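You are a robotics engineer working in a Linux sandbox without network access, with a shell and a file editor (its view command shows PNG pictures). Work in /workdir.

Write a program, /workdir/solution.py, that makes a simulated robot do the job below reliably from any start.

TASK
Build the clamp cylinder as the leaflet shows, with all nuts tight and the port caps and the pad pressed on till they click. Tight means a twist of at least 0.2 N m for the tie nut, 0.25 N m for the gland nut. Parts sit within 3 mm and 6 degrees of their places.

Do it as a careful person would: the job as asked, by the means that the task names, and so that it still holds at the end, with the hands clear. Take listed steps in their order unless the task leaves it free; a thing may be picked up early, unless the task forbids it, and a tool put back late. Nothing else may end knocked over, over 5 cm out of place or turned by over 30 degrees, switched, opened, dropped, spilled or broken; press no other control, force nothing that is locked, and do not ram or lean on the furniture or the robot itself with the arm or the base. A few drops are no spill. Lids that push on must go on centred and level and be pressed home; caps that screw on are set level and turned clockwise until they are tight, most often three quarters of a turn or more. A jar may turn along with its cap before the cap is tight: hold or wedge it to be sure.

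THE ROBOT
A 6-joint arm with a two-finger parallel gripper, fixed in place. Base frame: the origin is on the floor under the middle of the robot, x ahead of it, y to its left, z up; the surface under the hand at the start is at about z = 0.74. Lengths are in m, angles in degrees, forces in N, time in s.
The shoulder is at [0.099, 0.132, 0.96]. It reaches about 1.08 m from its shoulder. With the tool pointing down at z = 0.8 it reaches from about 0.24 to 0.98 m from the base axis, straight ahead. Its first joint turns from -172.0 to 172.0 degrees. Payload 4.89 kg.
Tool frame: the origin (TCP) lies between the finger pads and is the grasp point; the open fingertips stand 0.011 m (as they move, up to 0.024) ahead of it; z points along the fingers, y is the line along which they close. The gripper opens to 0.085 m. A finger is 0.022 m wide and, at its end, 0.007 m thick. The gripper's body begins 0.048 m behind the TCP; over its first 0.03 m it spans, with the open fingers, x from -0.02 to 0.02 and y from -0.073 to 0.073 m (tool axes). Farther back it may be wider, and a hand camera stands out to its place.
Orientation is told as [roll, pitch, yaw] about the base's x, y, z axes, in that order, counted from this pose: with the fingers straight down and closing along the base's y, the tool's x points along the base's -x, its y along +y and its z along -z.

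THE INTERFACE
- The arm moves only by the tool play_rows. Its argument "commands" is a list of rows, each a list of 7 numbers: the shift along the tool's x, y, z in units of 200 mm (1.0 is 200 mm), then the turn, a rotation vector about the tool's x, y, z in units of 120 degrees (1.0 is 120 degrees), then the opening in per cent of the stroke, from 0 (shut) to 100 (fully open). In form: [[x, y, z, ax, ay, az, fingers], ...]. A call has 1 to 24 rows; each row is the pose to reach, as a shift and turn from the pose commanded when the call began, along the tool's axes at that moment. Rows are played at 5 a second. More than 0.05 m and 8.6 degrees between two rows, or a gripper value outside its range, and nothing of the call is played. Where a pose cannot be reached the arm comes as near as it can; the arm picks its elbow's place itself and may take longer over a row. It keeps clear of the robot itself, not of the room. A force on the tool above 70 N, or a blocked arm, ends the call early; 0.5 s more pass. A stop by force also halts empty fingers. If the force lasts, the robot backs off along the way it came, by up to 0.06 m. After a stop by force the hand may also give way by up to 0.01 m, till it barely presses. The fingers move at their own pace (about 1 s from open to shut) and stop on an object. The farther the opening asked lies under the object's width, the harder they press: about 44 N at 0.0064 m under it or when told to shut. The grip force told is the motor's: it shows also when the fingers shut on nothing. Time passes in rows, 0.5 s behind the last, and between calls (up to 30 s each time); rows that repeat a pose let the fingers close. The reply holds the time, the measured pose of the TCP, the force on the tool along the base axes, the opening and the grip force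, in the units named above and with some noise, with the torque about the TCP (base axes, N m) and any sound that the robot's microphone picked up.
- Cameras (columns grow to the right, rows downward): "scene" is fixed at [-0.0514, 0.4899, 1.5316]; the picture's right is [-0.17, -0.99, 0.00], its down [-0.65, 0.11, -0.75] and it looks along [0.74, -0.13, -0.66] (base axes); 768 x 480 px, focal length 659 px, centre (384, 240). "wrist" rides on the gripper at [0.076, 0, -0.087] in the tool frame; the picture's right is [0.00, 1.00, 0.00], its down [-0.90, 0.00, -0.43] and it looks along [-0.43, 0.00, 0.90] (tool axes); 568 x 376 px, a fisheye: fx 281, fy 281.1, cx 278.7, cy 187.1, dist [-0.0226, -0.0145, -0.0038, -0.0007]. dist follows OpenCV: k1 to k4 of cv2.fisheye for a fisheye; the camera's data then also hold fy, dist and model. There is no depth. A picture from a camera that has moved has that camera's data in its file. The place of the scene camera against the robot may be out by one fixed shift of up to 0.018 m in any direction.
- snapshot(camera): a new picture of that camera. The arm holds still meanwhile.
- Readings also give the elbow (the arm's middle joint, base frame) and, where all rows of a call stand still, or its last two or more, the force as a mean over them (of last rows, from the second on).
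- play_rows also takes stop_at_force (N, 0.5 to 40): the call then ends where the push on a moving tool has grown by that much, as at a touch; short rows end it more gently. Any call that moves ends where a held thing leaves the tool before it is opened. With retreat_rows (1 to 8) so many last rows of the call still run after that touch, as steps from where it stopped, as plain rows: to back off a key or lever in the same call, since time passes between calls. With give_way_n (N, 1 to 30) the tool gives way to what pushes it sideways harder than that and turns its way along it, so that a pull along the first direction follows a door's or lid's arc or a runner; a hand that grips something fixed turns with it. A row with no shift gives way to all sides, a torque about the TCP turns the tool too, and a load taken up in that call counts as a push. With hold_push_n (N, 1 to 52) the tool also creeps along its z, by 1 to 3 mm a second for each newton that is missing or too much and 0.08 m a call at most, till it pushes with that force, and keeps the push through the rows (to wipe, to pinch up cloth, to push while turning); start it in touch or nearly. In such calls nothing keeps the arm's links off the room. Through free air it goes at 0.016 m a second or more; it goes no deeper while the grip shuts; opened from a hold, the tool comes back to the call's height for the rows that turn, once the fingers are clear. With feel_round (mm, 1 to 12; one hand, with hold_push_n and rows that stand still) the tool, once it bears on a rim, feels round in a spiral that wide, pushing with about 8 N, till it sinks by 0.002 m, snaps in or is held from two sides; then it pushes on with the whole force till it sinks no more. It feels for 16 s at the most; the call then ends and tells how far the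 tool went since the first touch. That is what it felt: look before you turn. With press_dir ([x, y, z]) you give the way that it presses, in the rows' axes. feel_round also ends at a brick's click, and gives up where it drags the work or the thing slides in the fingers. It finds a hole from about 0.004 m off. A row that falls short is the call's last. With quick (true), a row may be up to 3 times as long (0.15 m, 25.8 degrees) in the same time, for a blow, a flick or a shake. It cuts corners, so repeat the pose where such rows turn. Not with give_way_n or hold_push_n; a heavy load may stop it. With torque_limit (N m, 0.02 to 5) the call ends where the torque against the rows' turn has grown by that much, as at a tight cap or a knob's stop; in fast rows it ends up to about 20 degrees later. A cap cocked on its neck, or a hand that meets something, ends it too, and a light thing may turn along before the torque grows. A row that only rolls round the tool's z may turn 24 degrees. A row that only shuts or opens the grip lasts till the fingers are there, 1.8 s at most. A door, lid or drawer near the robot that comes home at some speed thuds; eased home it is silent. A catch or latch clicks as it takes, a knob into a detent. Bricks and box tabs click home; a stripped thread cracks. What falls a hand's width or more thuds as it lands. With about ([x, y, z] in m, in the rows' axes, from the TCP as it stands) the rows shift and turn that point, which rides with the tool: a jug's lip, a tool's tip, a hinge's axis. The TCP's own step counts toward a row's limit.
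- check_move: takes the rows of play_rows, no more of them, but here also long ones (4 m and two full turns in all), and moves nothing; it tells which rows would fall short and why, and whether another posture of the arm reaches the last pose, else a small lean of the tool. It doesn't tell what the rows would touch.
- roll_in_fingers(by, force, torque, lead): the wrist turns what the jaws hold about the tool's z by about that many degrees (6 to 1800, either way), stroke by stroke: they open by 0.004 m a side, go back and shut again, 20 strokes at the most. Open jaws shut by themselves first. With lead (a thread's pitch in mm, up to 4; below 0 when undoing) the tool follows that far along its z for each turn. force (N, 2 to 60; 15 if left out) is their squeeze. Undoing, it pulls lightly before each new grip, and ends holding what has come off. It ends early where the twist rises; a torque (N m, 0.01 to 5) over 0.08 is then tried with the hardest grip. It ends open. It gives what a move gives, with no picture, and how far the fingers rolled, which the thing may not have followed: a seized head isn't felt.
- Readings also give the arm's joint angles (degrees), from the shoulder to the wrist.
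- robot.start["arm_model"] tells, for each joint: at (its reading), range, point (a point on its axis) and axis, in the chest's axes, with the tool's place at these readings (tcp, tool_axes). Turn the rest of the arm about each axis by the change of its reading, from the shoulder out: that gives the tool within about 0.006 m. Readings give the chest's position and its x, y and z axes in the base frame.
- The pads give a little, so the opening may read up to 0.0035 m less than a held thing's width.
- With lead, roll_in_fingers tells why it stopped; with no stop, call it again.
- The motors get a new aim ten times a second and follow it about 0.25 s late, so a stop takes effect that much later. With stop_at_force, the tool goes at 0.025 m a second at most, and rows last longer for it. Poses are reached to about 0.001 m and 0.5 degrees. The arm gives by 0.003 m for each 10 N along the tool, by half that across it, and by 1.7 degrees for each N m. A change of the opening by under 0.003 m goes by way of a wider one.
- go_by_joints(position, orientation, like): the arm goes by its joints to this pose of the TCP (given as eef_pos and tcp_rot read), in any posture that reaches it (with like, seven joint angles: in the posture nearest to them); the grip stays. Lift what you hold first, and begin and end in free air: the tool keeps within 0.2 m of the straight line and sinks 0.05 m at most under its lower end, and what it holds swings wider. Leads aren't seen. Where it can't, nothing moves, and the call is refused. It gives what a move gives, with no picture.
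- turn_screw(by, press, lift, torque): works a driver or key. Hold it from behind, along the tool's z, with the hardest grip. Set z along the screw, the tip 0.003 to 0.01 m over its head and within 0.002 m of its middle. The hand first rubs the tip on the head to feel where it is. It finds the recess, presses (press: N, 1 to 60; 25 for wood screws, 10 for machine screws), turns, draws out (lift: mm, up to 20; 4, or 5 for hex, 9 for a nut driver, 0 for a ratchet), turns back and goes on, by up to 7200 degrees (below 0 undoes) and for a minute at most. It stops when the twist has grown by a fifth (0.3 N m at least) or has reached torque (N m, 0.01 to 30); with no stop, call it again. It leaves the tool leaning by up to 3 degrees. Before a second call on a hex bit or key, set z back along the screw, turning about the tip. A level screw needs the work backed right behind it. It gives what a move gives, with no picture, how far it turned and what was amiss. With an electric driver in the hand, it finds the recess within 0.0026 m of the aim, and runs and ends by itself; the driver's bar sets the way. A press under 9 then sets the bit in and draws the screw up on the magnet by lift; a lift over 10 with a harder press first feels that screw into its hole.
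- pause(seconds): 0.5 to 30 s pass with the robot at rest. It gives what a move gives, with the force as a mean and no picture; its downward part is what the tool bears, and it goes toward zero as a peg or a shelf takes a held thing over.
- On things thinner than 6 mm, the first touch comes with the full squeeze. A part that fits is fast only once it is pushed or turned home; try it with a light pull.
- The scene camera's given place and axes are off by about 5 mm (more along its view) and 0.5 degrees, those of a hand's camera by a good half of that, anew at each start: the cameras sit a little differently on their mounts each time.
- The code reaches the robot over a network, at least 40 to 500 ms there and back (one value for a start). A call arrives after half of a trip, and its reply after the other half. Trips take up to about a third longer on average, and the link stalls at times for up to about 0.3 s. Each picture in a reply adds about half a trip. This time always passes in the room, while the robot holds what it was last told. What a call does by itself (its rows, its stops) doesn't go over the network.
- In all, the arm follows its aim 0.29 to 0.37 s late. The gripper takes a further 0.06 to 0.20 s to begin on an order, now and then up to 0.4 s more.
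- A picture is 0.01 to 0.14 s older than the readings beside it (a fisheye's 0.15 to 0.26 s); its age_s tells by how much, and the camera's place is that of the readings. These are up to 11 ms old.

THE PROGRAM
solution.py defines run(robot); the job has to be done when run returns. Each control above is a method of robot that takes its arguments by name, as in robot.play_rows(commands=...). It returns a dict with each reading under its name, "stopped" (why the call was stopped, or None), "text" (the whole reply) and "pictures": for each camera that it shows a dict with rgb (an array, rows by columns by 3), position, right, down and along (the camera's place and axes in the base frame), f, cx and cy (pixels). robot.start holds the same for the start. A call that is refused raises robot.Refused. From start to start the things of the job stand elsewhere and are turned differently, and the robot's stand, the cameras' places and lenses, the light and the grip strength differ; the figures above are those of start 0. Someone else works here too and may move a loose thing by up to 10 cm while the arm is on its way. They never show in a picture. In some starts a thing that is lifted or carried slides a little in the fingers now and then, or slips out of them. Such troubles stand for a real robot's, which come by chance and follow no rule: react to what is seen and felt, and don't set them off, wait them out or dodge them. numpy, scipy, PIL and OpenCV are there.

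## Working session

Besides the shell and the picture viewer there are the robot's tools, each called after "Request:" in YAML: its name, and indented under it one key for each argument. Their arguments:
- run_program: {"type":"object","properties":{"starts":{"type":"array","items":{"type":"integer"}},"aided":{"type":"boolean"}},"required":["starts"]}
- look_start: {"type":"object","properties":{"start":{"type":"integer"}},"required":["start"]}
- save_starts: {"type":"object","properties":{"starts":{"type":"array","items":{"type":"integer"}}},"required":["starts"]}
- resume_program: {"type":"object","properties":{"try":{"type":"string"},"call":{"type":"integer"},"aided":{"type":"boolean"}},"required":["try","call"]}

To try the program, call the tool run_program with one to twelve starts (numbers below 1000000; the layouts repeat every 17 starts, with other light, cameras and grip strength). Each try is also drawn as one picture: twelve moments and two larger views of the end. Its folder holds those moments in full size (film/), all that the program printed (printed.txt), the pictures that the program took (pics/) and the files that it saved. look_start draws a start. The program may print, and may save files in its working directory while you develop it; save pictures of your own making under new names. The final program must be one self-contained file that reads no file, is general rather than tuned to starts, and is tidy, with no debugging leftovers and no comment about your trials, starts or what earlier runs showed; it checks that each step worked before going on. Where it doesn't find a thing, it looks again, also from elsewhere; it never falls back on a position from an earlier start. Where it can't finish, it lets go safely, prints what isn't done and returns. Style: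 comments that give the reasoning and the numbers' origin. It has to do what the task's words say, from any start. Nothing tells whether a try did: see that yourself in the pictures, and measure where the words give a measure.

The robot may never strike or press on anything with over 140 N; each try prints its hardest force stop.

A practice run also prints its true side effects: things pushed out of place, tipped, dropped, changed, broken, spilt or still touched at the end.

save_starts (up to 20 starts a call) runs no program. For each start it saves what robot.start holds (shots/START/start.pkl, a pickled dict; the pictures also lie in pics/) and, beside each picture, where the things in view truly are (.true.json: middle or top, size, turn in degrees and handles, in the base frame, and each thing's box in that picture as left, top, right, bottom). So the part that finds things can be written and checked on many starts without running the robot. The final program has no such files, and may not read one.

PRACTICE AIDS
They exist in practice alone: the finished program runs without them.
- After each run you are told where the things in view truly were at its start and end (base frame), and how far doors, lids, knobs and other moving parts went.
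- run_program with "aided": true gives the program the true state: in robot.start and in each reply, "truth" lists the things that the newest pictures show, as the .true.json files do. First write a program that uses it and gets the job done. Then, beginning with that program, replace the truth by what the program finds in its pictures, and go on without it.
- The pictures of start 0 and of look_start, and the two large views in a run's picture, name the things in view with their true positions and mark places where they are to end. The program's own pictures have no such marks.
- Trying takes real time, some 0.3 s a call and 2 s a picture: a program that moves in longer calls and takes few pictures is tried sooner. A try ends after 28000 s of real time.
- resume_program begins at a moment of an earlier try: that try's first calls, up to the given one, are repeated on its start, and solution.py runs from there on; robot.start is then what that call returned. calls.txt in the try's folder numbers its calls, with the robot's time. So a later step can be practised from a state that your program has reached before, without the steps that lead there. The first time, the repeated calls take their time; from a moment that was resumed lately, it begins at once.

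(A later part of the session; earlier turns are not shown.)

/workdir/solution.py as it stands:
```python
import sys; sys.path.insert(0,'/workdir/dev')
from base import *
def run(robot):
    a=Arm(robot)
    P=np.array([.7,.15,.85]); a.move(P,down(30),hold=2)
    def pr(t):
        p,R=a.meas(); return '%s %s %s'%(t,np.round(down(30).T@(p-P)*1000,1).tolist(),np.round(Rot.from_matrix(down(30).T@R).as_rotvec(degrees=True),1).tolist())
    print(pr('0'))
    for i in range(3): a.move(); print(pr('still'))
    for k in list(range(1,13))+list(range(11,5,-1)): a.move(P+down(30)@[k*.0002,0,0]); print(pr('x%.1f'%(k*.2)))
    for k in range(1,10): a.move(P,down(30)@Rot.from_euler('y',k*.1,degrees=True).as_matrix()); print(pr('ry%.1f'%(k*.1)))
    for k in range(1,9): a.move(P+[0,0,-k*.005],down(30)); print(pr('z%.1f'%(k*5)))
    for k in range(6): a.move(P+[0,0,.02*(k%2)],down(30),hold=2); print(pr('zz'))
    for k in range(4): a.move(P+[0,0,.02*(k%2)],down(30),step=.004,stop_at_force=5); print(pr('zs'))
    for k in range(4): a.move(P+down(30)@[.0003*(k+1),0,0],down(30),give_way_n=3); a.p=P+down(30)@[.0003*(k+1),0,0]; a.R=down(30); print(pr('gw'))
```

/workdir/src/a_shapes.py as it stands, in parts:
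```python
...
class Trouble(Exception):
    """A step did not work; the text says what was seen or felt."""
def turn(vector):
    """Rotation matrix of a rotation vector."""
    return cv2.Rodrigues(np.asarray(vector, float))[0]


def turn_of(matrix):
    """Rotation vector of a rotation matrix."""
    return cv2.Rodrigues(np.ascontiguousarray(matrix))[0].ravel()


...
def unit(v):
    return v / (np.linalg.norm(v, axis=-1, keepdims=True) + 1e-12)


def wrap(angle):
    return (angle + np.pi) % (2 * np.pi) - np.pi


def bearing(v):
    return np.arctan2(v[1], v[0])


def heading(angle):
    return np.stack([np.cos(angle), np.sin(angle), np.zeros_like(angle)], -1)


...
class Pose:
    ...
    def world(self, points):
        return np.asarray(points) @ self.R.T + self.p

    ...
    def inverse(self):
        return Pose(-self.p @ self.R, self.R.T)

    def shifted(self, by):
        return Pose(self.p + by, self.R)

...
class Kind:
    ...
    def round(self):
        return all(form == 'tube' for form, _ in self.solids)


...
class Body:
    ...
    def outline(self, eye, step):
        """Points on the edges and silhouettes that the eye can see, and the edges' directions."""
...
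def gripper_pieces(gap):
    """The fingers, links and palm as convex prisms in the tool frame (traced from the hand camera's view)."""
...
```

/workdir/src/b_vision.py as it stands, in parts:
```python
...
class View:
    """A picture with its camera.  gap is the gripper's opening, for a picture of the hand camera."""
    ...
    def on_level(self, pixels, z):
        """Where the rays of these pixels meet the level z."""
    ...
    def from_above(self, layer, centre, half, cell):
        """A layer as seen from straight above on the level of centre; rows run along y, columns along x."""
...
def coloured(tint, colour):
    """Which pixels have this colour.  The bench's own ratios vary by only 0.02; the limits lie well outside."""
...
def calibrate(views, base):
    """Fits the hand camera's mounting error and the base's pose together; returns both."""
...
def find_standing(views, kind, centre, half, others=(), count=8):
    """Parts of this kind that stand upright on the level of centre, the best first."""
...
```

View /workdir/v/a.png

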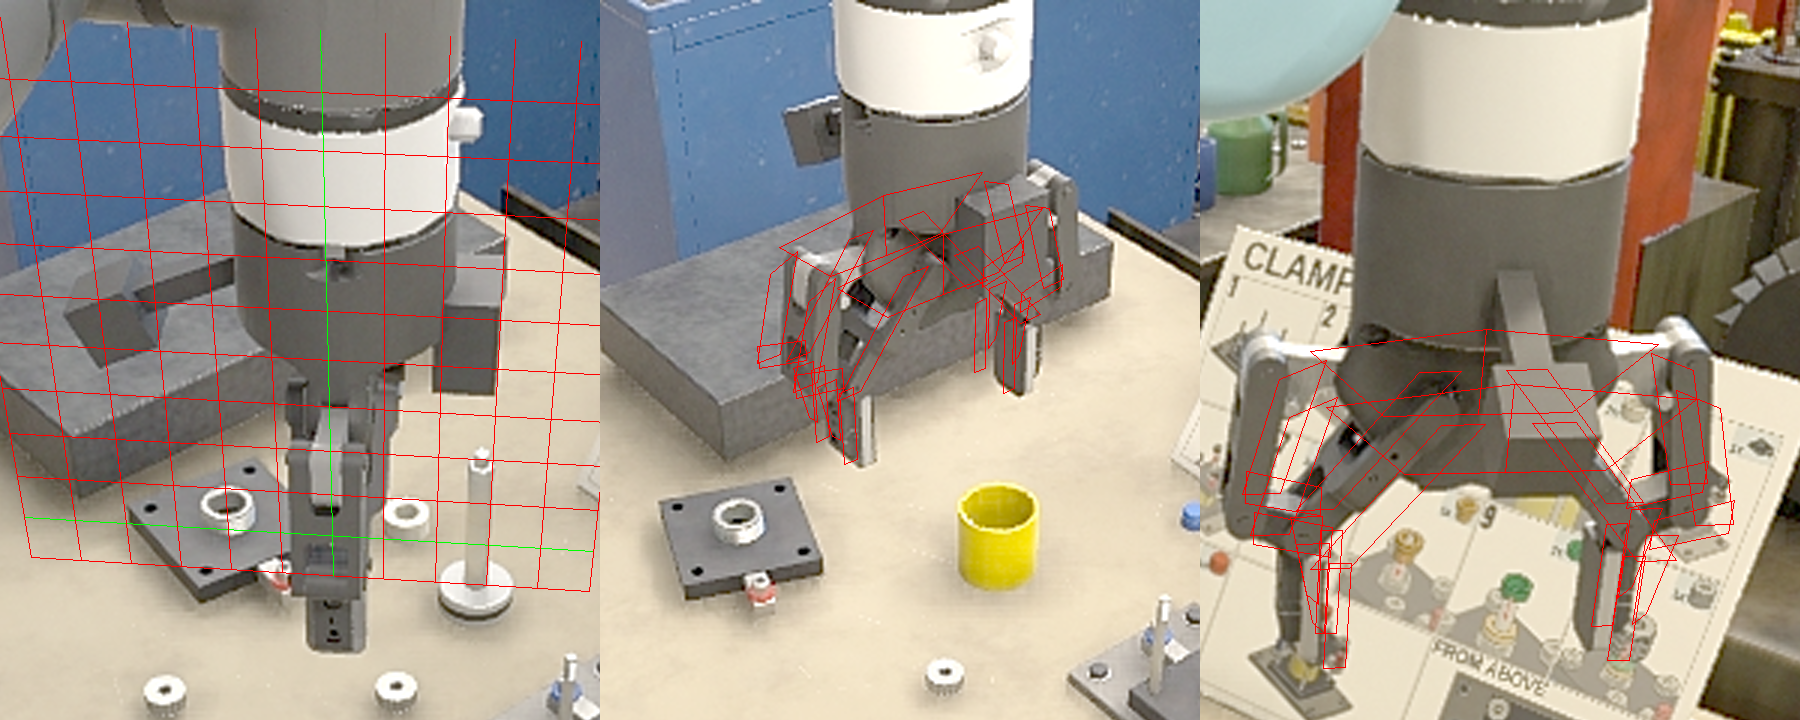

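```bash
cd /workdir; cat > src/c_arm.py <<'E'


# ------------------------------------------------------------------------------------------------ moving

DOWN = np.diag([-1.0, 1.0, -1.0])  # the tool's axes at roll = pitch = yaw = 0
ROLL_LIMIT = 165 * DEG             # the last joint turns 175 degrees either way


class Dropped(Trouble):
    """The held part has left the fingers."""


class Arm:
    """Moves the tool by absolute poses, and knows which of them the joints can reach."""

    def __init__(self, robot):
        self.robot = robot
        self.reading = robot.start
        self.aim = self.pose  # the commanded pose, from which the rows of a call count
        self.opening = min(self.gap, STROKE)
        self.sounds = ''
        model = robot.start['arm_model']
        joints, side = np.array(model['point']), np.array(model['axis'][1])
        self.shoulder = joints[0] + robot.start['chest position']
        self.upper_arm, self.forearm = (np.linalg.norm(np.cross(joints[b] - joints[a], side))
                                        for a, b in ((1, 3), (3, 4)))
        self.offset = side @ (joints[5] - joints[0])
        self.wrist = np.linalg.norm(joints[6] - joints[5])
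        self.hand = np.linalg.norm(model['tcp'] - joints[6])

    @property
    def pose(self):
        roll, pitch, yaw = np.array(self.reading['tcp_rot']) * DEG
        return Pose(np.array(self.reading['eef_pos']), turn(Z * yaw) @ turn(Y * pitch) @ turn(X * roll) @ DOWN)

    @property
    def gap(self):
        return self.reading['finger_gap']

    def side(self, p, pointing):
        """The direction of the shoulder's, elbow's and first wrist joint's axes."""
        wrist = (p - pointing * self.hand - self.shoulder)[:2]
        return heading(bearing(wrist) - np.arcsin(min(1, self.offset / np.linalg.norm(wrist))) + np.pi / 2)

    def roll(self, pose):
        """The last joint's angle."""
        side = self.side(pose.p, pose.R[:, 2])
        return np.arctan2(side @ pose.R[:, 0], side @ pose.R[:, 1])

    def rolled(self, p, pointing, roll):
        """The pose at p with the fingers pointing that way and the last joint at this angle."""
        x = unit(np.cross(self.side(p, pointing), pointing))
        return Pose(p, np.c_[x, np.cross(pointing, x), pointing] @ turn(Z * roll))

    def links(self, pose):
        """Points on the undersides of the wrist and forearm, or None where the joints can't take the pose."""
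        pointing = pose.R[:, 2]
        side = self.side(pose.p, pointing)
        last = pose.p - pointing * self.hand
        middle = last - unit(np.cross(pointing, side)) * self.wrist
        first = middle - side * self.offset
        span = np.linalg.norm(first - self.shoulder)
        # 8 mm short of a straight elbow, where the arm would lose its stiffness.
        if not 0.2 < span < self.upper_arm + self.forearm - 8 * MM or abs(self.roll(pose)) > ROLL_LIMIT:
            return None
        along = (span ** 2 + self.upper_arm ** 2 - self.forearm ** 2) / (2 * span)
        out = unit(first - self.shoulder)
        elbow = self.shoulder + out * along + np.cross(out, side) * np.sqrt(self.upper_arm ** 2 - along ** 2)
        spine = np.vstack([np.linspace(a, b, n) for a, b, n in
                           ((last, middle, 4), (middle, first - side * 0.03, 5), (first, elbow, 12))])
        return (spine[:, None] + 0.055 * unit(np.vstack([-Z, heading(np.arange(8) * 45 * DEG) - 0.7 * Z]))
                ).reshape(-1, 3)

    def line(self, a, b, step=45 * MM):
        """Poses from a to b, one for each row; the last joint never passes its end."""
        rolls = self.roll(a), self.roll(b)
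        n = max(1, int(np.ceil(np.linalg.norm(b.p - a.p) / step - 1e-6)))
        while True:
            poses = [self.rolled(a.p + t * (b.p - a.p), unit(a.R[:, 2] + t * (b.R[:, 2] - a.R[:, 2])),
                                 rolls[0] + t * (rolls[1] - rolls[0])) for t in np.arange(n + 1) / n]
            worst = max(np.linalg.norm(turn_of(u.R.T @ v.R)) for u, v in zip(poses, poses[1:]))
            if worst < 8.4 * DEG:  # a row may turn 8.6 degrees
                return poses[1:]
            n = max(n + 1, int(n * worst / (8.4 * DEG)))

    def call(self, control, **arguments):
        """Runs one of the robot's controls.  Unless it was a plain move, the aim is taken from the readings."""
        self.reading = getattr(self.robot, control)(**arguments)
        self.sounds += ' '.join(line for line in self.reading['text'].splitlines() if 'sound' in line)
        stopped = self.reading['stopped'] or ''
        if control != 'pause':
            self.aim = self.pose
        if 'left the tool' in stopped:
            raise Dropped('the part slipped out of the fingers')
        return stopped

    def play(self, poses, opening=None, **options):
        """Plays the poses as rows and returns why that stopped, or ''."""
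        self.opening = self.opening if opening is None else min(opening, STROKE)
        for first in range(0, len(poses), 24):
            batch = poses[first:first + 24]
            steps = [self.aim.inverse() @ pose for pose in batch]
            rows = [[*map(float, step.p / 0.2), *map(float, turn_of(step.R) / (120 * DEG)),
                     float(100 * self.opening / STROKE)] for step in steps]
            stopped = self.call('play_rows', commands=rows, **options)
            if stopped:
                return stopped
            # The arm stands within about 1 mm of its aim; farther off, the robot has changed the aim itself.
            if np.linalg.norm(self.pose.p - batch[-1].p) < 2 * MM:
                self.aim = batch[-1]
        return ''

    def go(self, *poses, opening=None, step=45 * MM):
        """Through free air by way of these poses.  Each is repeated, as the arm lags and would cut the corner."""
        rows, last = [], self.aim
        for pose in poses:
            rows += self.line(last, pose, step) + [pose]
            last = pose
        stopped = self.play(rows, opening)
        if not stopped and np.linalg.norm(self.pose.p - last.p) > 2 * MM:
            stopped = self.play(self.line(self.aim, last) + [last])
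        if stopped:
            raise Trouble('a move through free air ' + stopped)

    def go_exactly(self, pose):
        """The arm settles in steps of about 1 mm, so a second or third aim often lands nearer than the first."""
        self.go(pose)
        for _ in range(2):
            miss = (pose.p - self.pose.p) * [1, 1, 0]
            if np.abs(miss).max() < 0.55 * MM:
                break
            self.go(self.aim.shifted(0.6 * miss))

    def feel(self, pose, force, step=5 * MM, **options):
        """Towards the pose until something pushes back with this force; returns whether it did."""
        return bool(self.play(self.line(self.aim, pose, step) + [pose], stop_at_force=force, **options))

    def grip(self, opening):
        self.play([self.aim] * 2, opening)


def hand_points(gap):
    """Points on the hand's skin, in the tool frame."""
    pieces = gripper_pieces(gap)
    # The camera and the housing opposite it, sized from the scene camera's pictures.
    for half, profile in ((16, [(40, -100), (72, -78), (100, -92), (88, -122)]),
                          (14, [(-36, -60), (-61, -60), (-61, -108), (-36, -108)])):
        pieces.append(np.array([[(x, y, z) for x, z in profile] for y in (-half, half)]) * MM)
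    points = [heading(np.arange(24) * 15 * DEG) * 38 * MM - Z * z * MM for z in (78, 110, 150, 190)]
    for near, far in pieces:
        for share in (0, 0.5, 1):
            ring = near + share * (far - near)
            points += [np.linspace(a, b, 2 + int(np.linalg.norm(b - a) / (6 * MM)))[1:]
                       for a, b in zip(ring, np.roll(ring, 1, 0))]
    return np.vstack(points)


def skin_points(body):
    """Points on a body's edges, seen or not."""
    return np.vstack([body.outline(body.pose.world(eye), 5 * MM)[0] for eye in (X + Z, -X + Z, Y - Z, -Y - Z)])


class Bench:
    """A height map of the bench: the known parts by their shapes, all else by where no bare bench was seen."""
    CELL = 2.5 * MM
    HALF = 0.7
    MARGINS = np.array([2.5, 5, 7.5, 12.5, 20]) * MM

    def __init__(self, centre):
        self.centre = centre
        self.n = int(2 * self.HALF / self.CELL)
        self.bare = np.zeros((self.n, self.n), bool)
        self.layers = []

    def cells(self, points):
        return np.rint((points - self.centre)[..., :2] / self.CELL + self.n / 2).astype(np.int32).clip(0, self.n - 1)

    def stamp(self, layer, body):
        """Raises the layer to the top of each of the body's solids."""
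        for form, s in body.kind.solids:
            if form == 'box':
                corners = np.array([np.where([i & 1, i & 2, i & 4], s[3:], s[:3]) for i in range(8)])
            else:
                corners = np.vstack([heading(np.arange(16) * 22.5 * DEG) * s[2] + [s[0], s[1], z] for z in s[4:6]])
            corners = body.pose.world(corners)
            hull = cv2.convexHull(self.cells(corners))
            x, y, w, h = cv2.boundingRect(hull)
            patch = cv2.fillConvexPoly(np.zeros((h, w), np.float32), hull - [x, y], corners[:, 2].max() - self.centre[2])
            np.maximum(layer[y:y + h, x:x + w], patch, out=layer[y:y + h, x:x + w])

    def learn(self, views, bodies):
        """Notes where these pictures show bare bench.  The ground under and right round a known body is bare, too."""
        for view in views:
            bare = cv2.erode((coloured(view.tint, 'bench') & view.usable).astype(np.uint8), np.ones((2, 2), np.uint8))
            self.bare |= view.from_above(bare, self.centre, self.HALF, self.CELL) > 0.9
        under = np.zeros(self.bare.shape, np.float32)
        for body in bodies:
            self.stamp(under, body)
        self.bare |= cv2.dilate(under, disc(4)) > 0

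    def build(self, bodies):
        # Specks are grain or scratches.  Other things count as 25 mm high at their edge (the tray) and as rising
        # to 60 mm (the steel blocks) and on like the leaflet, which leans back at 57 degrees and is 260 mm high.
        taken = cv2.morphologyEx((~self.bare).astype(np.uint8), cv2.MORPH_OPEN, disc(2))
        inside = cv2.distanceTransform(taken, cv2.DIST_L2, 5) * self.CELL
        heights = np.where(taken, (0.06 + 1.3 * inside).clip(0, 0.26), 0).astype(np.float32)
        for body in bodies:
            self.stamp(heights, body)
        self.layers = [cv2.dilate(heights, disc(round(margin / self.CELL))) for margin in self.MARGINS]

    def room(self, points):
        """The widest of the margins that these points keep from all things on the bench, or 0."""
        x, y = self.cells(points).T
        z = points[:, 2] - self.centre[2]
        room = 0.0
        for margin, layer in zip(self.MARGINS, self.layers):
            if np.any((z < layer[y, x] + margin) & (layer[y, x] > 0)):
                break
            room = margin
        return room


def disc(radius):
    return cv2.getStructuringElement(cv2.MORPH_ELLIPSE, (2 * radius + 1,) * 2)
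E
cat > src/d_job.py <<'E'


# ------------------------------------------------------------------------------------------------ the job

BENCH_Z = 0.74


class Job:
    def __init__(self, robot):
        self.robot = robot
        self.arm = Arm(robot)
        self.mount = Pose(np.zeros(3), np.eye(3))
        self.base = self.bench = None
        self.loose = []    # parts on the bench
        self.mounted = []  # the base and what has been put on it

    @property
    def bodies(self):
        return self.loose + self.mounted

    def look(self, camera='wrist'):
        picture = self.robot.snapshot(camera=camera)['pictures'][camera]
        return View(picture, self.arm.gap, self.mount) if camera == 'wrist' else View(picture)

    def viewpoint(self, target, roll, height, lean=0.0, ahead=20 * DEG):
        """A pose with the TCP at this height in which the camera sees the target so far ahead of the tool's axis."""
        pose = self.arm.rolled(target, -Z, roll)
        pose = Pose(pose.p, pose.R @ turn(Y * -lean))
        ray = pose.R @ turn(Y * -ahead) @ Z
        eye = pose.R @ CAMERA.p
        return Pose(target + ray * (height + eye[2] - target[2]) / ray[2] - eye, pose.R)

    def within_reach(self, pose):
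        """The pose, drawn in towards the robot as far as needed."""
        for _ in range(60):
            if self.arm.links(pose) is not None:
                break
            pose = pose.shifted(10 * MM * unit((self.arm.shoulder - pose.p) * [1, 1, 0]))
        return pose

    def find_base(self):
        scene = View(self.robot.start['pictures']['scene'])
        found = find_standing([scene], BASE, scene.on_level(scene.centre, BENCH_Z), 0.45, count=6)
        rough = found[0]
        views = []
        for roll, lean in ((-120, 0), (-40, 15), (40, -15), (120, 0)):
            pose = self.within_reach(self.viewpoint(rough.pose.p + Z * 0.04, roll * DEG, BENCH_Z + 0.175, lean * DEG))
            if not views:
                self.arm.go(Pose(pose.p * [1, 1, 0] + Z * self.arm.aim.p[2], pose.R), pose, opening=STROKE)
            else:
                self.arm.go(pose)
            views.append(self.look())
            if len(views) == 1:
                rough = find_standing(views, BASE, rough.pose.p, 0.06, count=3)[0]
        self.mount, self.base = calibrate(views, rough)
        self.mounted = [self.base]
        self.bench = Bench(self.base.pose.p)
        return views

    def survey(self, near_views):
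        views = []
        for x, y in ((-0.22, -0.03), (-0.22, 0.2), (0.22, 0.2), (0.22, -0.03)):
            target = self.base.pose.world([x, y, 0])
            pose = self.arm.rolled(target, -Z, 0)
            roll = wrap(bearing(pose.R[:, 0]) - bearing(self.base.pose.R[:, 1]))
            self.arm.go(self.within_reach(self.viewpoint(target, roll, BENCH_Z + 0.30, ahead=12 * DEG)))
            views.append(self.look())
        found = []
        for kind in PARTS:
            found += find_standing(views, kind, self.base.pose.world([0, 0.07, 0]), 0.5, self.mounted)
        self.found = found
        for body in sorted(found, key=lambda body: -body.score):
            if body.score > 0.3 and all(np.linalg.norm((body.pose.p - other.pose.p)) > 0.02 for other in self.bodies):
                self.loose.append(body)
        self.bench.learn(views + near_views, self.bodies)
        self.bench.build(self.bodies)
E
cat > dev/wrap.py <<'E'


# ---- development harness (not part of the final program)
import pickle, time, os, sys
class Rec:
    def __init__(s, robot):
        s.r = robot; s.start = robot.start; s.Refused = robot.Refused; s.n = 0; s.pics = []; s.f = open('trace.txt', 'w'); s.t0 = time.time(); s.t = robot.start.get('t', 0)
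    def note(s, *a):
        print('   #', *a, file=s.f, flush=True)
    def __getattr__(s, name):
        def f(**kw):
            r = getattr(s.r, name)(**kw); s.n += 1
            if name == 'snapshot':
                print(s.n, 'snap', len(s.pics), file=s.f, flush=True); s.pics.append(dict(pic=r['pictures'][kw['camera']], n=s.n, read=s.last, truth=r.get('truth')))
            else:
                s.last = {k: v for k, v in r.items() if k not in ('pictures', 'truth')}; s.t = r.get('t', s.t)
                known = ('t:', 'eef_pos', 'tcp_rot', 'force:', 'mean force', 'ft_torque', 'finger_gap', 'gripper_force', 'joint angles', 'elbow', 'joints allow', 'chest')
                extra = ' | '.join(l for l in r['text'].splitlines() if not l.startswith(known))
                o = {k: v for k, v in kw.items() if k != 'commands'}
                print(s.n, 't%.0f/%.0f' % (s.t, time.time() - s.t0), name[:5], len(kw.get('commands', [])), o or '', r.get('eef_pos'), r.get('tcp_rot'), 'F', r.get('mean force', r.get('force')), 'T', r.get('ft_torque'), 'g', r.get('finger_gap'), r.get('gripper_force'), extra, file=s.f, flush=True)
            return r
        return f
    def save(s):
        pickle.dump(s.pics, open('log.pkl', 'wb'))
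def mm(v): return np.round(np.asarray(v) * 1000, 1).tolist()
E
cat > dev/x1.py <<'E'
def run(robot):
    r=Rec(robot); j=Job(r)
    try:
        t=time.time(); v=j.find_base(); print('base',mm(j.base.pose.p),round(bearing(j.base.pose.R[:,0])/DEG,2),round(j.base.score,2),mm(j.mount.p),np.round(turn_of(j.mount.R)/DEG,2),round(time.time()-t))
        t=time.time(); j.survey(v); print(len(j.loose),'parts',round(time.time()-t),min(b.score for b in j.loose))
        r.note([(b.kind.name,mm(b.pose.p),round(b.score,2),b in j.loose) for b in j.found])
    finally: r.save()
E
cat > mk.sh <<'E'
#!/bin/bash
cd /workdir; cat src/*.py dev/wrap.py dev/$1.py > solution.py; python3 -m py_compile solution.py
E
chmod +x mk.sh; ./mk.sh x1
```

```text
(no output)
```

Request:
run_program:
  starts: [0,5,10,16]
  aided: true

```text
start 0: the program ran to its end; ended at 37 s after 19 calls; force stops 0; side effects: none; picture: runs/006_start0/film.png
truly, at the start (base frame, m): cylinder barrel middle [0.538, 0.715, 0.767], turned -56.0 degrees; piston rod middle [0.618, 0.312, 0.802], turned 96.0 degrees; stop ring middle [0.48, 0.367, 0.748], turned 134.0 degrees; cylinder head middle [0.678, 0.541, 0.757], turned -50.0 degrees; gland bush middle [0.758, 0.02, 0.752], turned -40.0 degrees; wiper middle [0.699, 0.222, 0.745], turned 161.0 degrees; tie nut middle [0.526, 0.487, 0.748], turned -128.0 degrees; tie nut middle [0.63, 0.458, 0.748], turned -46.0 degrees; tie nut middle [0.945, 0.074, 0.748], turned 120.0 degrees; tie nut middle [0.52, 0.408, 0.748], turned 148.0 degrees; port cap middle [0.479, 0.537, 0.747], turned 31.0 degrees; port cap middle [0.814, 0.447, 0.747], turned 78.0 degrees; gland nut middle [0.945, -0.022, 0.756], turned 70.0 degrees; clamp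 pad middle [0.887, 0.365, 0.748], turned -18.0 degrees
truly, at the end (base frame, m): cylinder barrel middle [0.538, 0.715, 0.767], turned -56.0 degrees; piston rod middle [0.618, 0.312, 0.802], turned 96.0 degrees; stop ring middle [0.48, 0.367, 0.748], turned 134.0 degrees; cylinder head middle [0.678, 0.541, 0.757], turned -50.0 degrees; gland bush middle [0.758, 0.02, 0.752], turned -40.0 degrees; wiper middle [0.699, 0.222, 0.745], turned 161.0 degrees; tie nut middle [0.526, 0.487, 0.748], turned -128.0 degrees; tie nut middle [0.63, 0.458, 0.748], turned -46.0 degrees; tie nut middle [0.945, 0.074, 0.748], turned 120.0 degrees; tie nut middle [0.52, 0.408, 0.748], turned 148.0 degrees; port cap middle [0.479, 0.537, 0.747], turned 31.0 degrees; port cap middle [0.814, 0.447, 0.747], turned 78.0 degrees; gland nut middle [0.945, -0.022, 0.756], turned 70.0 degrees; clamp pad middle [0.887, 0.365, 0.748], turned -18.0 degrees; leaflet middle [0.908, 0.554, 0.873], turned -45.0 degrees
base [742.9, 346.8, 739.9] 134.82 0.51 [-1.6, 2.5, 2.1] [-0.11 -0.03  0.07] 30
14 parts 105 0.49104960581774304

start 5: the program ran to its end; ended at 39 s after 19 calls; force stops 0; side effects: none; picture: runs/006_start5/film.png
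truly, at the start (base frame, m): cylinder barrel middle [0.366, 0.435, 0.767], turned -31.0 degrees; piston rod middle [0.199, 0.696, 0.802], turned 120.0 degrees; stop ring middle [0.039, 0.763, 0.748], turned 36.0 degrees; cylinder head middle [0.216, 0.491, 0.757], turned -94.0 degrees; gland bush middle [0.723, 0.782, 0.752], turned -29.0 degrees; wiper middle [0.448, 0.792, 0.745], turned -100.0 degrees; tie nut middle [0.386, 0.531, 0.748], turned -89.0 degrees; tie nut middle [0.496, 0.639, 0.748], turned -108.0 degrees; tie nut middle [0.317, 0.517, 0.748], turned -123.0 degrees; tie nut middle [0.662, 0.525, 0.748], turned -161.0 degrees; port cap middle [0.282, 0.783, 0.747], turned 41.0 degrees; port cap middle [0.464, 0.521, 0.747], turned 145.0 degrees; gland nut middle [0.555, 0.57, 0.756], turned 42.0 degrees; clamp pad middle [0.684, 0.607, 0.748], turned -72.0 degrees
truly, at the end (base frame, m): cylinder barrel middle [0.366, 0.435, 0.767], turned -31.0 degrees; piston rod middle [0.199, 0.696, 0.802], turned 120.0 degrees; stop ring middle [0.039, 0.763, 0.748], turned 36.0 degrees; cylinder head middle [0.216, 0.491, 0.757], turned -94.0 degrees; gland bush middle [0.723, 0.782, 0.752], turned -29.0 degrees; wiper middle [0.448, 0.792, 0.745], turned -100.0 degrees; tie nut middle [0.386, 0.531, 0.748], turned -89.0 degrees; tie nut middle [0.496, 0.639, 0.748], turned -108.0 degrees; tie nut middle [0.317, 0.517, 0.748], turned -123.0 degrees; tie nut middle [0.662, 0.525, 0.748], turned -161.0 degrees; port cap middle [0.282, 0.783, 0.747], turned 41.0 degrees; port cap middle [0.464, 0.521, 0.747], turned 145.0 degrees; gland nut middle [0.555, 0.57, 0.756], turned 42.0 degrees; clamp pad middle [0.684, 0.607, 0.748], turned -72.0 degrees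; leaflet middle [0.35, 0.934, 0.873], turned 0.0 degrees
base [380.6, 670.1, 739.2] 179.81 0.51 [1.5, -0.0, -5.6] [-0.16  0.03 -0.04] 28
14 parts 103 0.39618470783150395

start 10: the program ran to its end; ended at 35 s after 16 calls; force stops 0; side effects: none; picture: runs/006_start10/film.png
truly, at the start (base frame, m): cylinder barrel middle [0.776, 0.399, 0.767], turned 151.0 degrees; piston rod middle [0.879, 0.306, 0.802], turned -89.0 degrees; stop ring middle [0.602, 0.285, 0.748], turned 73.0 degrees; cylinder head middle [0.532, 0.477, 0.757], turned -166.0 degrees; gland bush middle [0.686, 0.022, 0.752], turned 89.0 degrees; wiper middle [0.652, 0.227, 0.745], turned -110.0 degrees; tie nut middle [0.6, 0.173, 0.748], turned -64.0 degrees; tie nut middle [0.882, 0.152, 0.748], turned -125.0 degrees; tie nut middle [0.901, -0.033, 0.748], turned -27.0 degrees; tie nut middle [0.708, -0.132, 0.748], turned -41.0 degrees; port cap middle [0.903, 0.542, 0.747], turned 129.0 degrees; port cap middle [0.783, -0.135, 0.747], turned -161.0 degrees; gland nut middle [0.898, -0.157, 0.756], turned -104.0 degrees; clamp pad middle [0.555, 0.095, 0.748], turned 168.0 degrees
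truly, at the end (base frame, m): cylinder barrel middle [0.776, 0.399, 0.767], turned 151.0 degrees; piston rod middle [0.879, 0.306, 0.802], turned -89.0 degrees; stop ring middle [0.602, 0.285, 0.748], turned 73.0 degrees; cylinder head middle [0.532, 0.477, 0.757], turned -166.0 degrees; gland bush middle [0.686, 0.022, 0.752], turned 89.0 degrees; wiper middle [0.652, 0.227, 0.745], turned -110.0 degrees; tie nut middle [0.6, 0.173, 0.748], turned -64.0 degrees; tie nut middle [0.882, 0.152, 0.748], turned -125.0 degrees; tie nut middle [0.901, -0.033, 0.748], turned -27.0 degrees; tie nut middle [0.708, -0.132, 0.748], turned -41.0 degrees; port cap middle [0.903, 0.542, 0.747], turned 129.0 degrees; port cap middle [0.783, -0.135, 0.747], turned -161.0 degrees; gland nut middle [0.898, -0.157, 0.756], turned -104.0 degrees; clamp pad middle [0.555, 0.095, 0.748], turned 168.0 degrees; leaflet middle [1.024, 0.227, 0.873], turned -90.0 degrees
base [769.9, 220.5, 739.9] 90.03 0.52 [0.6, -0.9, -2.7] [-0.19 -0.05 -0.05] 28
14 parts 88 0.4647768512535445

start 16: the program ran to its end; ended at 39 s after 20 calls; force stops 0; side effects: none; picture: runs/006_start16/film.png
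truly, at the start (base frame, m): cylinder barrel middle [0.529, -0.05, 0.767], turned -161.0 degrees; piston rod middle [0.626, 0.001, 0.802], turned -167.0 degrees; stop ring middle [0.366, 0.027, 0.748], turned 36.0 degrees; cylinder head middle [0.623, 0.166, 0.757], turned -114.0 degrees; gland bush middle [0.436, -0.32, 0.752], turned -126.0 degrees; wiper middle [0.509, -0.177, 0.745], turned -37.0 degrees; tie nut middle [0.837, 0.071, 0.748], turned 19.0 degrees; tie nut middle [0.713, -0.018, 0.748], turned 108.0 degrees; tie nut middle [0.618, -0.32, 0.748], turned 54.0 degrees; tie nut middle [0.441, -0.25, 0.748], turned 4.0 degrees; port cap middle [0.781, -0.096, 0.747], turned -126.0 degrees; port cap middle [0.517, -0.35, 0.747], turned -154.0 degrees; gland nut middle [0.756, -0.544, 0.756], turned 40.0 degrees; clamp pad middle [0.528, -0.447, 0.748], turned -31.0 degrees
truly, at the end (base frame, m): cylinder barrel middle [0.529, -0.05, 0.767], turned -161.0 degrees; piston rod middle [0.626, 0.001, 0.802], turned -167.0 degrees; stop ring middle [0.366, 0.027, 0.748], turned 36.0 degrees; cylinder head middle [0.623, 0.166, 0.757], turned -114.0 degrees; gland bush middle [0.436, -0.32, 0.752], turned -126.0 degrees; wiper middle [0.509, -0.177, 0.745], turned -37.0 degrees; tie nut middle [0.837, 0.071, 0.748], turned 19.0 degrees; tie nut middle [0.713, -0.018, 0.748], turned 108.0 degrees; tie nut middle [0.618, -0.32, 0.748], turned 54.0 degrees; tie nut middle [0.441, -0.25, 0.748], turned 4.0 degrees; port cap middle [0.781, -0.096, 0.747], turned -126.0 degrees; port cap middle [0.517, -0.35, 0.747], turned -154.0 degrees; gland nut middle [0.756, -0.544, 0.756], turned 40.0 degrees; clamp pad middle [0.528, -0.447, 0.748], turned -31.0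 degrees; leaflet middle [0.918, -0.2, 0.873], turned -91.0 degrees
base [669.9, -180.6, 739.8] 90.06 0.52 [-1.6, 1.5, 0.7] [-0.07 -0.13 -0.09] 32
14 parts 104 0.3790068072229716
```

```bash
cd /workdir; ls runs; tail -n 3 runs/*_start5/trace.txt
```

```text
002_start0
003_start0
004_start0
005_start0
006_start0
006_start10
006_start16
006_start5
18 t39/43 play_ 7  [0.1599, 0.6953, 1.0401] [0.2, 0.2, 89.8] F [-0.3, -0.2, 0.6] T [0.02, 0.0, 0.01] g 0.0851 0.0 
19 snap 7
   # [('barrel', [366.1, 435.4, 739.2], np.float64(0.62), True), ('piston rod', [199.6, 696.3, 739.2], np.float64(0.56), True), ('piston rod', [555.1, 569.1, 739.2], np.float64(0.21), False), ('stop ring', [40.0, 764.1, 739.2], np.float64(0.53), True), ('stop ring', [222.0, 510.6, 739.2], np.float64(0.35), False), ('stop ring', [662.2, 520.1, 739.2], np.float64(0.34), False), ('stop ring', [494.9, 634.1, 739.2], np.float64(0.31), False), ('stop ring', [387.0, 526.2, 739.2], np.float64(0.31), False), ('stop ring', [660.2, 528.9, 739.2], np.float64(0.31), False), ('stop ring', [389.3, 533.8, 739.2], np.float64(0.28), False), ('stop ring', [314.0, 521.0, 739.2], np.float64(0.27), False), ('stop ring', [282.0, 781.8, 739.2], np.float64(0.24), False), ('stop ring', [486.2, 1046.3, 739.2], np.float64(0.23), False), ('stop ring', [491.8, 641.8, 739.2], np.float64(0.22), False), ('head', [217.3, 508.2, 739.2], np.float64(0.58), True), ('head', [377.0, 669.8, 739.2], np.float64(0.33), False), ('head', [382.9, 669.7, 739.2], np.float64(0.32), False), ('tie nut', [385.8, 530.8, 739.2], np.float64(0.57), True), ('tie nut', [317.4, 517.2, 739.2], np.float64(0.56), True), ('tie nut', [496.1, 638.7, 739.2], np.float64(0.53), True), ('tie nut', [662.0, 524.9, 739.2], np.float64(0.52), True), ('tie nut', [220.8, 514.4, 739.2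], np.float64(0.39), False), ('tie nut', [43.9, 762.4, 739.2], np.float64(0.32), False), ('tie nut', [277.6, 781.2, 739.2], np.float64(0.24), False), ('tie nut', [182.0, 551.0, 739.2], np.float64(0.22), False), ('blue port cap', [282.6, 782.8, 739.2], np.float64(0.48), True), ('red port cap', [464.7, 520.7, 739.2], np.float64(0.46), True), ('gland bush', [723.9, 780.3, 739.2], np.float64(0.4), True), ('wiper', [448.8, 792.4, 739.2], np.float64(0.55), True), ('gland nut', [555.1, 569.4, 739.2], np.float64(0.65), True), ('gland nut', [380.1, 670.3, 739.2], np.float64(0.56), False), ('gland nut', [214.4, 511.3, 739.2], np.float64(0.28), False), ('gland nut', [198.7, 695.1, 739.2], np.float64(0.25), False), ('gland nut', [43.9, 759.3, 739.2], np.float64(0.21), False), ('gland nut', [197.8, 686.0, 739.2], np.float64(0.21), False), ('gland nut', [212.9, 688.1, 739.2], np.float64(0.21), False), ('gland nut', [213.6, 692.9, 739.2], np.float64(0.2), False), ('clamp pad', [684.4, 606.1, 739.2], np.float64(0.57), True)]
```

```bash
cd /workdir; ls; cat mk.sh; wc -l src/* dev/*; cat src/a_shapes.py
```

```text
__pycache__
dev
mk.sh
pics
runs
shots
solution.py
src
start0
v
#!/bin/bash
cd /workdir; cat src/*.py dev/wrap.py dev/$1.py > solution.py; python3 -m py_compile solution.py
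    234 src/a_shapes.py
    310 src/b_vision.py
    224 src/c_arm.py
     76 src/d_job.py
      3 dev/F.pkl
      0 dev/__pycache__
     36 dev/base.py
     17 dev/e1.py
     20 dev/m1.py
     11 dev/m2.py
     27 dev/m3.py
     51 dev/m4.py
     40 dev/m5.py
     40 dev/meas.py
     31 dev/par.pkl
     19 dev/t1.py
     17 dev/t2.py
     78 dev/vis.py
     25 dev/wrap.py
      7 dev/x1.py
   1266 total
"""Builds the clamp cylinder of the leaflet.

The hand camera is first calibrated on the bolted-down base.  Each part is then found by fitting its outline to
the pictures, picked up, measured again in the fingers, and put on by feel.  Every step is checked in a new
picture, and by the click or the twist where the job names one.

Lengths are in m unless they are given to tube() or box() or multiplied by MM; angles are in radians.
"""
from dataclasses import dataclass

import cv2
import numpy as np
from scipy.ndimage import map_coordinates

MM = 0.001
DEG = np.pi / 180
X, Y, Z = np.eye(3)


class Trouble(Exception):
    """A step did not work; the text says what was seen or felt."""


def turn(vector):
    """Rotation matrix of a rotation vector."""
    return cv2.Rodrigues(np.asarray(vector, float))[0]


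def turn_of(matrix):
    """Rotation vector of a rotation matrix."""
    return cv2.Rodrigues(np.ascontiguousarray(matrix))[0].ravel()


def swing(a, b):
    """The smallest rotation vector that takes direction a to direction b."""
    axis = np.cross(a, b)
    sine = np.linalg.norm(axis)
    return axis / max(sine, 1e-12) * np.arctan2(sine, a @ b)


def unit(v):
    return v / (np.linalg.norm(v, axis=-1, keepdims=True) + 1e-12)


def wrap(angle):
    return (angle + np.pi) % (2 * np.pi) - np.pi


def bearing(v):
    return np.arctan2(v[1], v[0])


def heading(angle):
    return np.stack([np.cos(angle), np.sin(angle), np.zeros_like(angle)], -1)


@dataclass(frozen=True, eq=False)
class Pose:
    p: np.ndarray
    R: np.ndarray

    def world(self, points):
        return np.asarray(points) @ self.R.T + self.p

    def local(self, points):
        return (np.asarray(points) - self.p) @ self.R

    def __matmul__(self, other):
        return Pose(self.world(other.p), self.R @ other.R)

    def inverse(self):
        return Pose(-self.p @ self.R, self.R.T)

    def shifted(self, by):
        return Pose(self.p + by, self.R)

    def turned(self, vector, about):
        R = turn(vector)
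        return Pose(about + R @ (self.p - about), R @ self.R)


def upright(p, yaw=0.0):
    return Pose(np.asarray(p, float), turn(Z * yaw))


# ------------------------------------------------------------------------------------------------ the things

def tube(radius, bottom, top, bore=0.0, x=0.0, y=0.0):
    return 'tube', np.array([x, y, radius, bore, bottom, top]) * MM


def box(x0, x1, y0, y1, bottom, top):
    return 'box', np.array([x0, y0, bottom, x1, y1, top]) * MM


def port(bottom, top):
    """The arm, coloured collar and nipple of an air port, on the +x side of a plate."""
    return [box(51, 84.8, -7.2, 7.2, bottom, top), tube(9, top, top + 3.5, x=76.2),
            tube(5.3, top + 3.5, top + 12.2, x=76.2)]


@dataclass(frozen=True, eq=False)
class Kind:
    """A kind of part.  Its frame lies in the middle of its foot, with z along its axis."""
    name: str
    colour: str
    solids: list      # the first one's upper rim is the ring that the search looks for
    width: float = 0  # between the fingers
    tips: float = 0   # height of the fingertips over the foot when it is held

    @property
    def height(self):
        return max(size[5] for _, size in self.solids)

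    @property
    def round(self):
        return all(form == 'tube' for form, _ in self.solids)


# All sizes are in mm, measured by fitting these same outlines to close pictures from many sides.
CORNERS = [(1, 1), (-1, -1), (-1, 1), (1, -1)]  # crosswise, the order in which tie nuts are done up
TIE = 39.1                                      # tie rods stand at (+-TIE, +-TIE)
BASE = Kind('base', 'steel',
            [tube(23.6, 25.5, 31), box(-50.7, 50.7, -50.7, 50.7, 10.7, 25.5), box(-99, 99, -59.5, 59.5, 0, 10.7)]
            + [tube(3.7, 25.5, 105.5, x=i * TIE, y=j * TIE) for i, j in CORNERS]
            + [tube(6.2, 10.7, 14.3, x=i * 85.3, y=j * 45.1) for i, j in CORNERS] + port(10.7, 24.4))
BARREL = Kind('barrel', 'yellow', [tube(28.8, 0, 54.7, 25.1)], 58 * MM, 30 * MM)
ROD = Kind('piston rod', 'steel', [tube(24, 0, 19.5), tube(7.9, 19.5, 116.4), tube(4.3, 116.4, 125)],
           16 * MM, 85 * MM)
RING = Kind('stop ring', 'steel', [tube(15.9, 0, 16, 8.5)], 32 * MM, 3 * MM)
HEAD = Kind('head', 'steel',
            [tube(17.1, 20.2, 34.3, 12.9), box(-51, 51, -51, 51, 4.6, 20.2)]
            + [tube(4.7, 20.19, 20.2, x=i * TIE, y=j * TIE) for i, j in CORNERS] + port(4.6, 19.3),
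            34.5 * MM, 22 * MM)
NUT = Kind('tie nut', 'steel', [tube(12.6, 0, 15.4, 4.3)], 26 * MM, 4.5 * MM)
BLUE_CAP = Kind('blue port cap', 'blue', [tube(9.2, 0, 13.8)], 19 * MM, 3.5 * MM)
RED_CAP = Kind('red port cap', 'red', [tube(9.2, 0, 13.8)], 19 * MM, 3.5 * MM)
BUSH = Kind('gland bush', 'yellow', [tube(16.2, 16.4, 24, 8.4), tube(11.8, 0, 16.4, 8.4)], 33 * MM, 13 * MM)
WIPER = Kind('wiper', 'green', [tube(14.3, 0, 10.9, 8.9)], 29 * MM, 2 * MM)
GLAND = Kind('gland nut', 'steel', [tube(22.4, 0, 31.8, 9.3)], 46 * MM, 12 * MM)
PAD = Kind('clamp pad', 'orange', [tube(14.5, 0, 15.7)], 30 * MM, 3 * MM)
PARTS = [BARREL, ROD, RING, HEAD, NUT, BLUE_CAP, RED_CAP, BUSH, WIPER, GLAND, PAD]


@dataclass(eq=False)
class Body:
    kind: Kind
    pose: Pose
    score: float = 0.0  # how well the pictures bear it out, see agreement()

    @property
    def middle(self):
        return self.pose.world(Z * self.kind.height / 2)

    def hides(self, points, eye):
        """Which of the points this body hides from the eye."""
        start = self.pose.local(points)
        way = self.pose.local(eye) - start
        way[np.abs(way) < 1e-9] = 1e-9
        skin = 0.15 * MM  # so that a solid does not hide its own edges
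        hidden = np.zeros(len(start), bool)
        for form, s in self.kind.solids:
            if form == 'box':
                a, b = (s[:3] + skin - start) / way, (s[3:] - skin - start) / way
                hidden |= np.minimum(a, b).max(1).clip(0) < np.maximum(a, b).min(1).clip(None, 1)
            elif s[5] - s[4] > 2 * skin:
                a, b = (s[4] + skin - start[:, 2]) / way[:, 2], (s[5] - skin - start[:, 2]) / way[:, 2]
                off, flat = start[:, :2] - s[:2], (way[:, :2] ** 2).sum(1)
                mid = -(off * way[:, :2]).sum(1) / flat
                miss = (off ** 2).sum(1) - flat * mid ** 2
                outer, inner = (np.sqrt((r * r - miss).clip(0) / flat) for r in (s[2] - skin, s[3] + skin))
                enter = np.maximum(np.minimum(a, b), mid - outer).clip(0)
                leave = np.minimum(np.maximum(a, b), mid + outer).clip(None, 1)
                hidden |= (enter < leave) & ((enter < mid - inner) | (leave > mid + inner))
        return hidden

    def outline(self, eye, step):
        """Points on the edges and silhouettes that the eye can see, and the edges' directions."""
        points, directions = [], []

        def shares(length):
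            n = max(2, int(length / step))
            return (np.arange(n) + 0.5) / n

        def line(a, b):
            t = shares(np.linalg.norm(b - a))[:, None]
            points.append(a + t * (b - a))
            directions.append(unit(b - a) + 0 * t)

        for form, s in self.kind.solids:
            if form == 'box':
                for axis in range(3):
                    for side in ((0, 0), (0, 1), (1, 0), (1, 1)):
                        line(*(np.where(np.insert(side, axis, end), s[3:], s[:3]) for end in (0, 1)))
                continue
            for radius in s[2:4][s[2:4] > 0]:
                angles = 2 * np.pi * shares(2 * np.pi * radius)
                for z in s[4:6]:
                    points.append(heading(angles) * radius + [s[0], s[1], z])
                    directions.append(heading(angles + np.pi / 2))
            to_eye = self.pose.local(eye)[:2] - s[:2]
            for side in (-1, 1):
                graze = bearing(to_eye) + side * np.arccos(min(1, s[2] / (np.hypot(*to_eye) + 1e-9)))
                foot = heading(graze) * s[2] + [s[0], s[1], 0]
                line(foot + Z * s[4], foot + Z * s[5])
        points = self.pose.world(np.vstack(points))
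        seen = ~self.hides(points, eye)
        return points[seen], np.vstack(directions)[seen] @ self.pose.R.T


# ------------------------------------------------------------------------------------------------ the gripper

# The hand camera in the tool frame: the data sheet's place and axes (it is tilted by 25.5 degrees).
CAMERA = Pose(np.array([0.0762, 0, -0.0865]), turn(Y * -25.5 * DEG) @ turn(Z * 90 * DEG))
STROKE = 85 * MM


def tip_reach(gap):
    """How far the fingertips stand ahead of the TCP; measured by touching the bench at these openings."""
    return np.interp(gap / MM, [0, 17, 30, 43, 59, 72, 85], [23.9, 24.2, 23.6, 22.2, 19.1, 15.5, 10.7]) * MM


def gripper_pieces(gap):
    """The fingers, links and palm as convex prisms in the tool frame (traced from the hand camera's view)."""
    y, tip = gap / 2 / MM, tip_reach(gap) / MM
    elbow = 68 - 4 * gap / STROKE
    profiles = [(11, [(y, tip), (y + 7, tip), (y + 7, tip - 38), (y, tip - 38)]),
                (9, [(y + 7, tip - 12), (y + 11, tip - 16), (y + 17, tip - 44), (y + 7, tip - 44)]),
                (14, [(y + 7, tip - 42), (y + 31, tip - 47), (y + 31, tip - 58), (y + 7, tip - 52)]),
                (19.5, [(y + 2, tip - 41), (y + 14, tip - 41), (20, -77), (7, -77)]),
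                (14, [(y + 32, tip - 50), (y + 20, tip - 50), (elbow - 14, -84), (elbow, -78)]),
                (21, [(0, -62), (30, -62), (elbow - 10, -84), (0, -90)])]
    return [np.array([[(x, side * a, b) for a, b in profile] for x in (-half, half)]) * MM
            for side in (-1, 1) for half, profile in profiles]wc: dev/__pycache__: Is a directory
```

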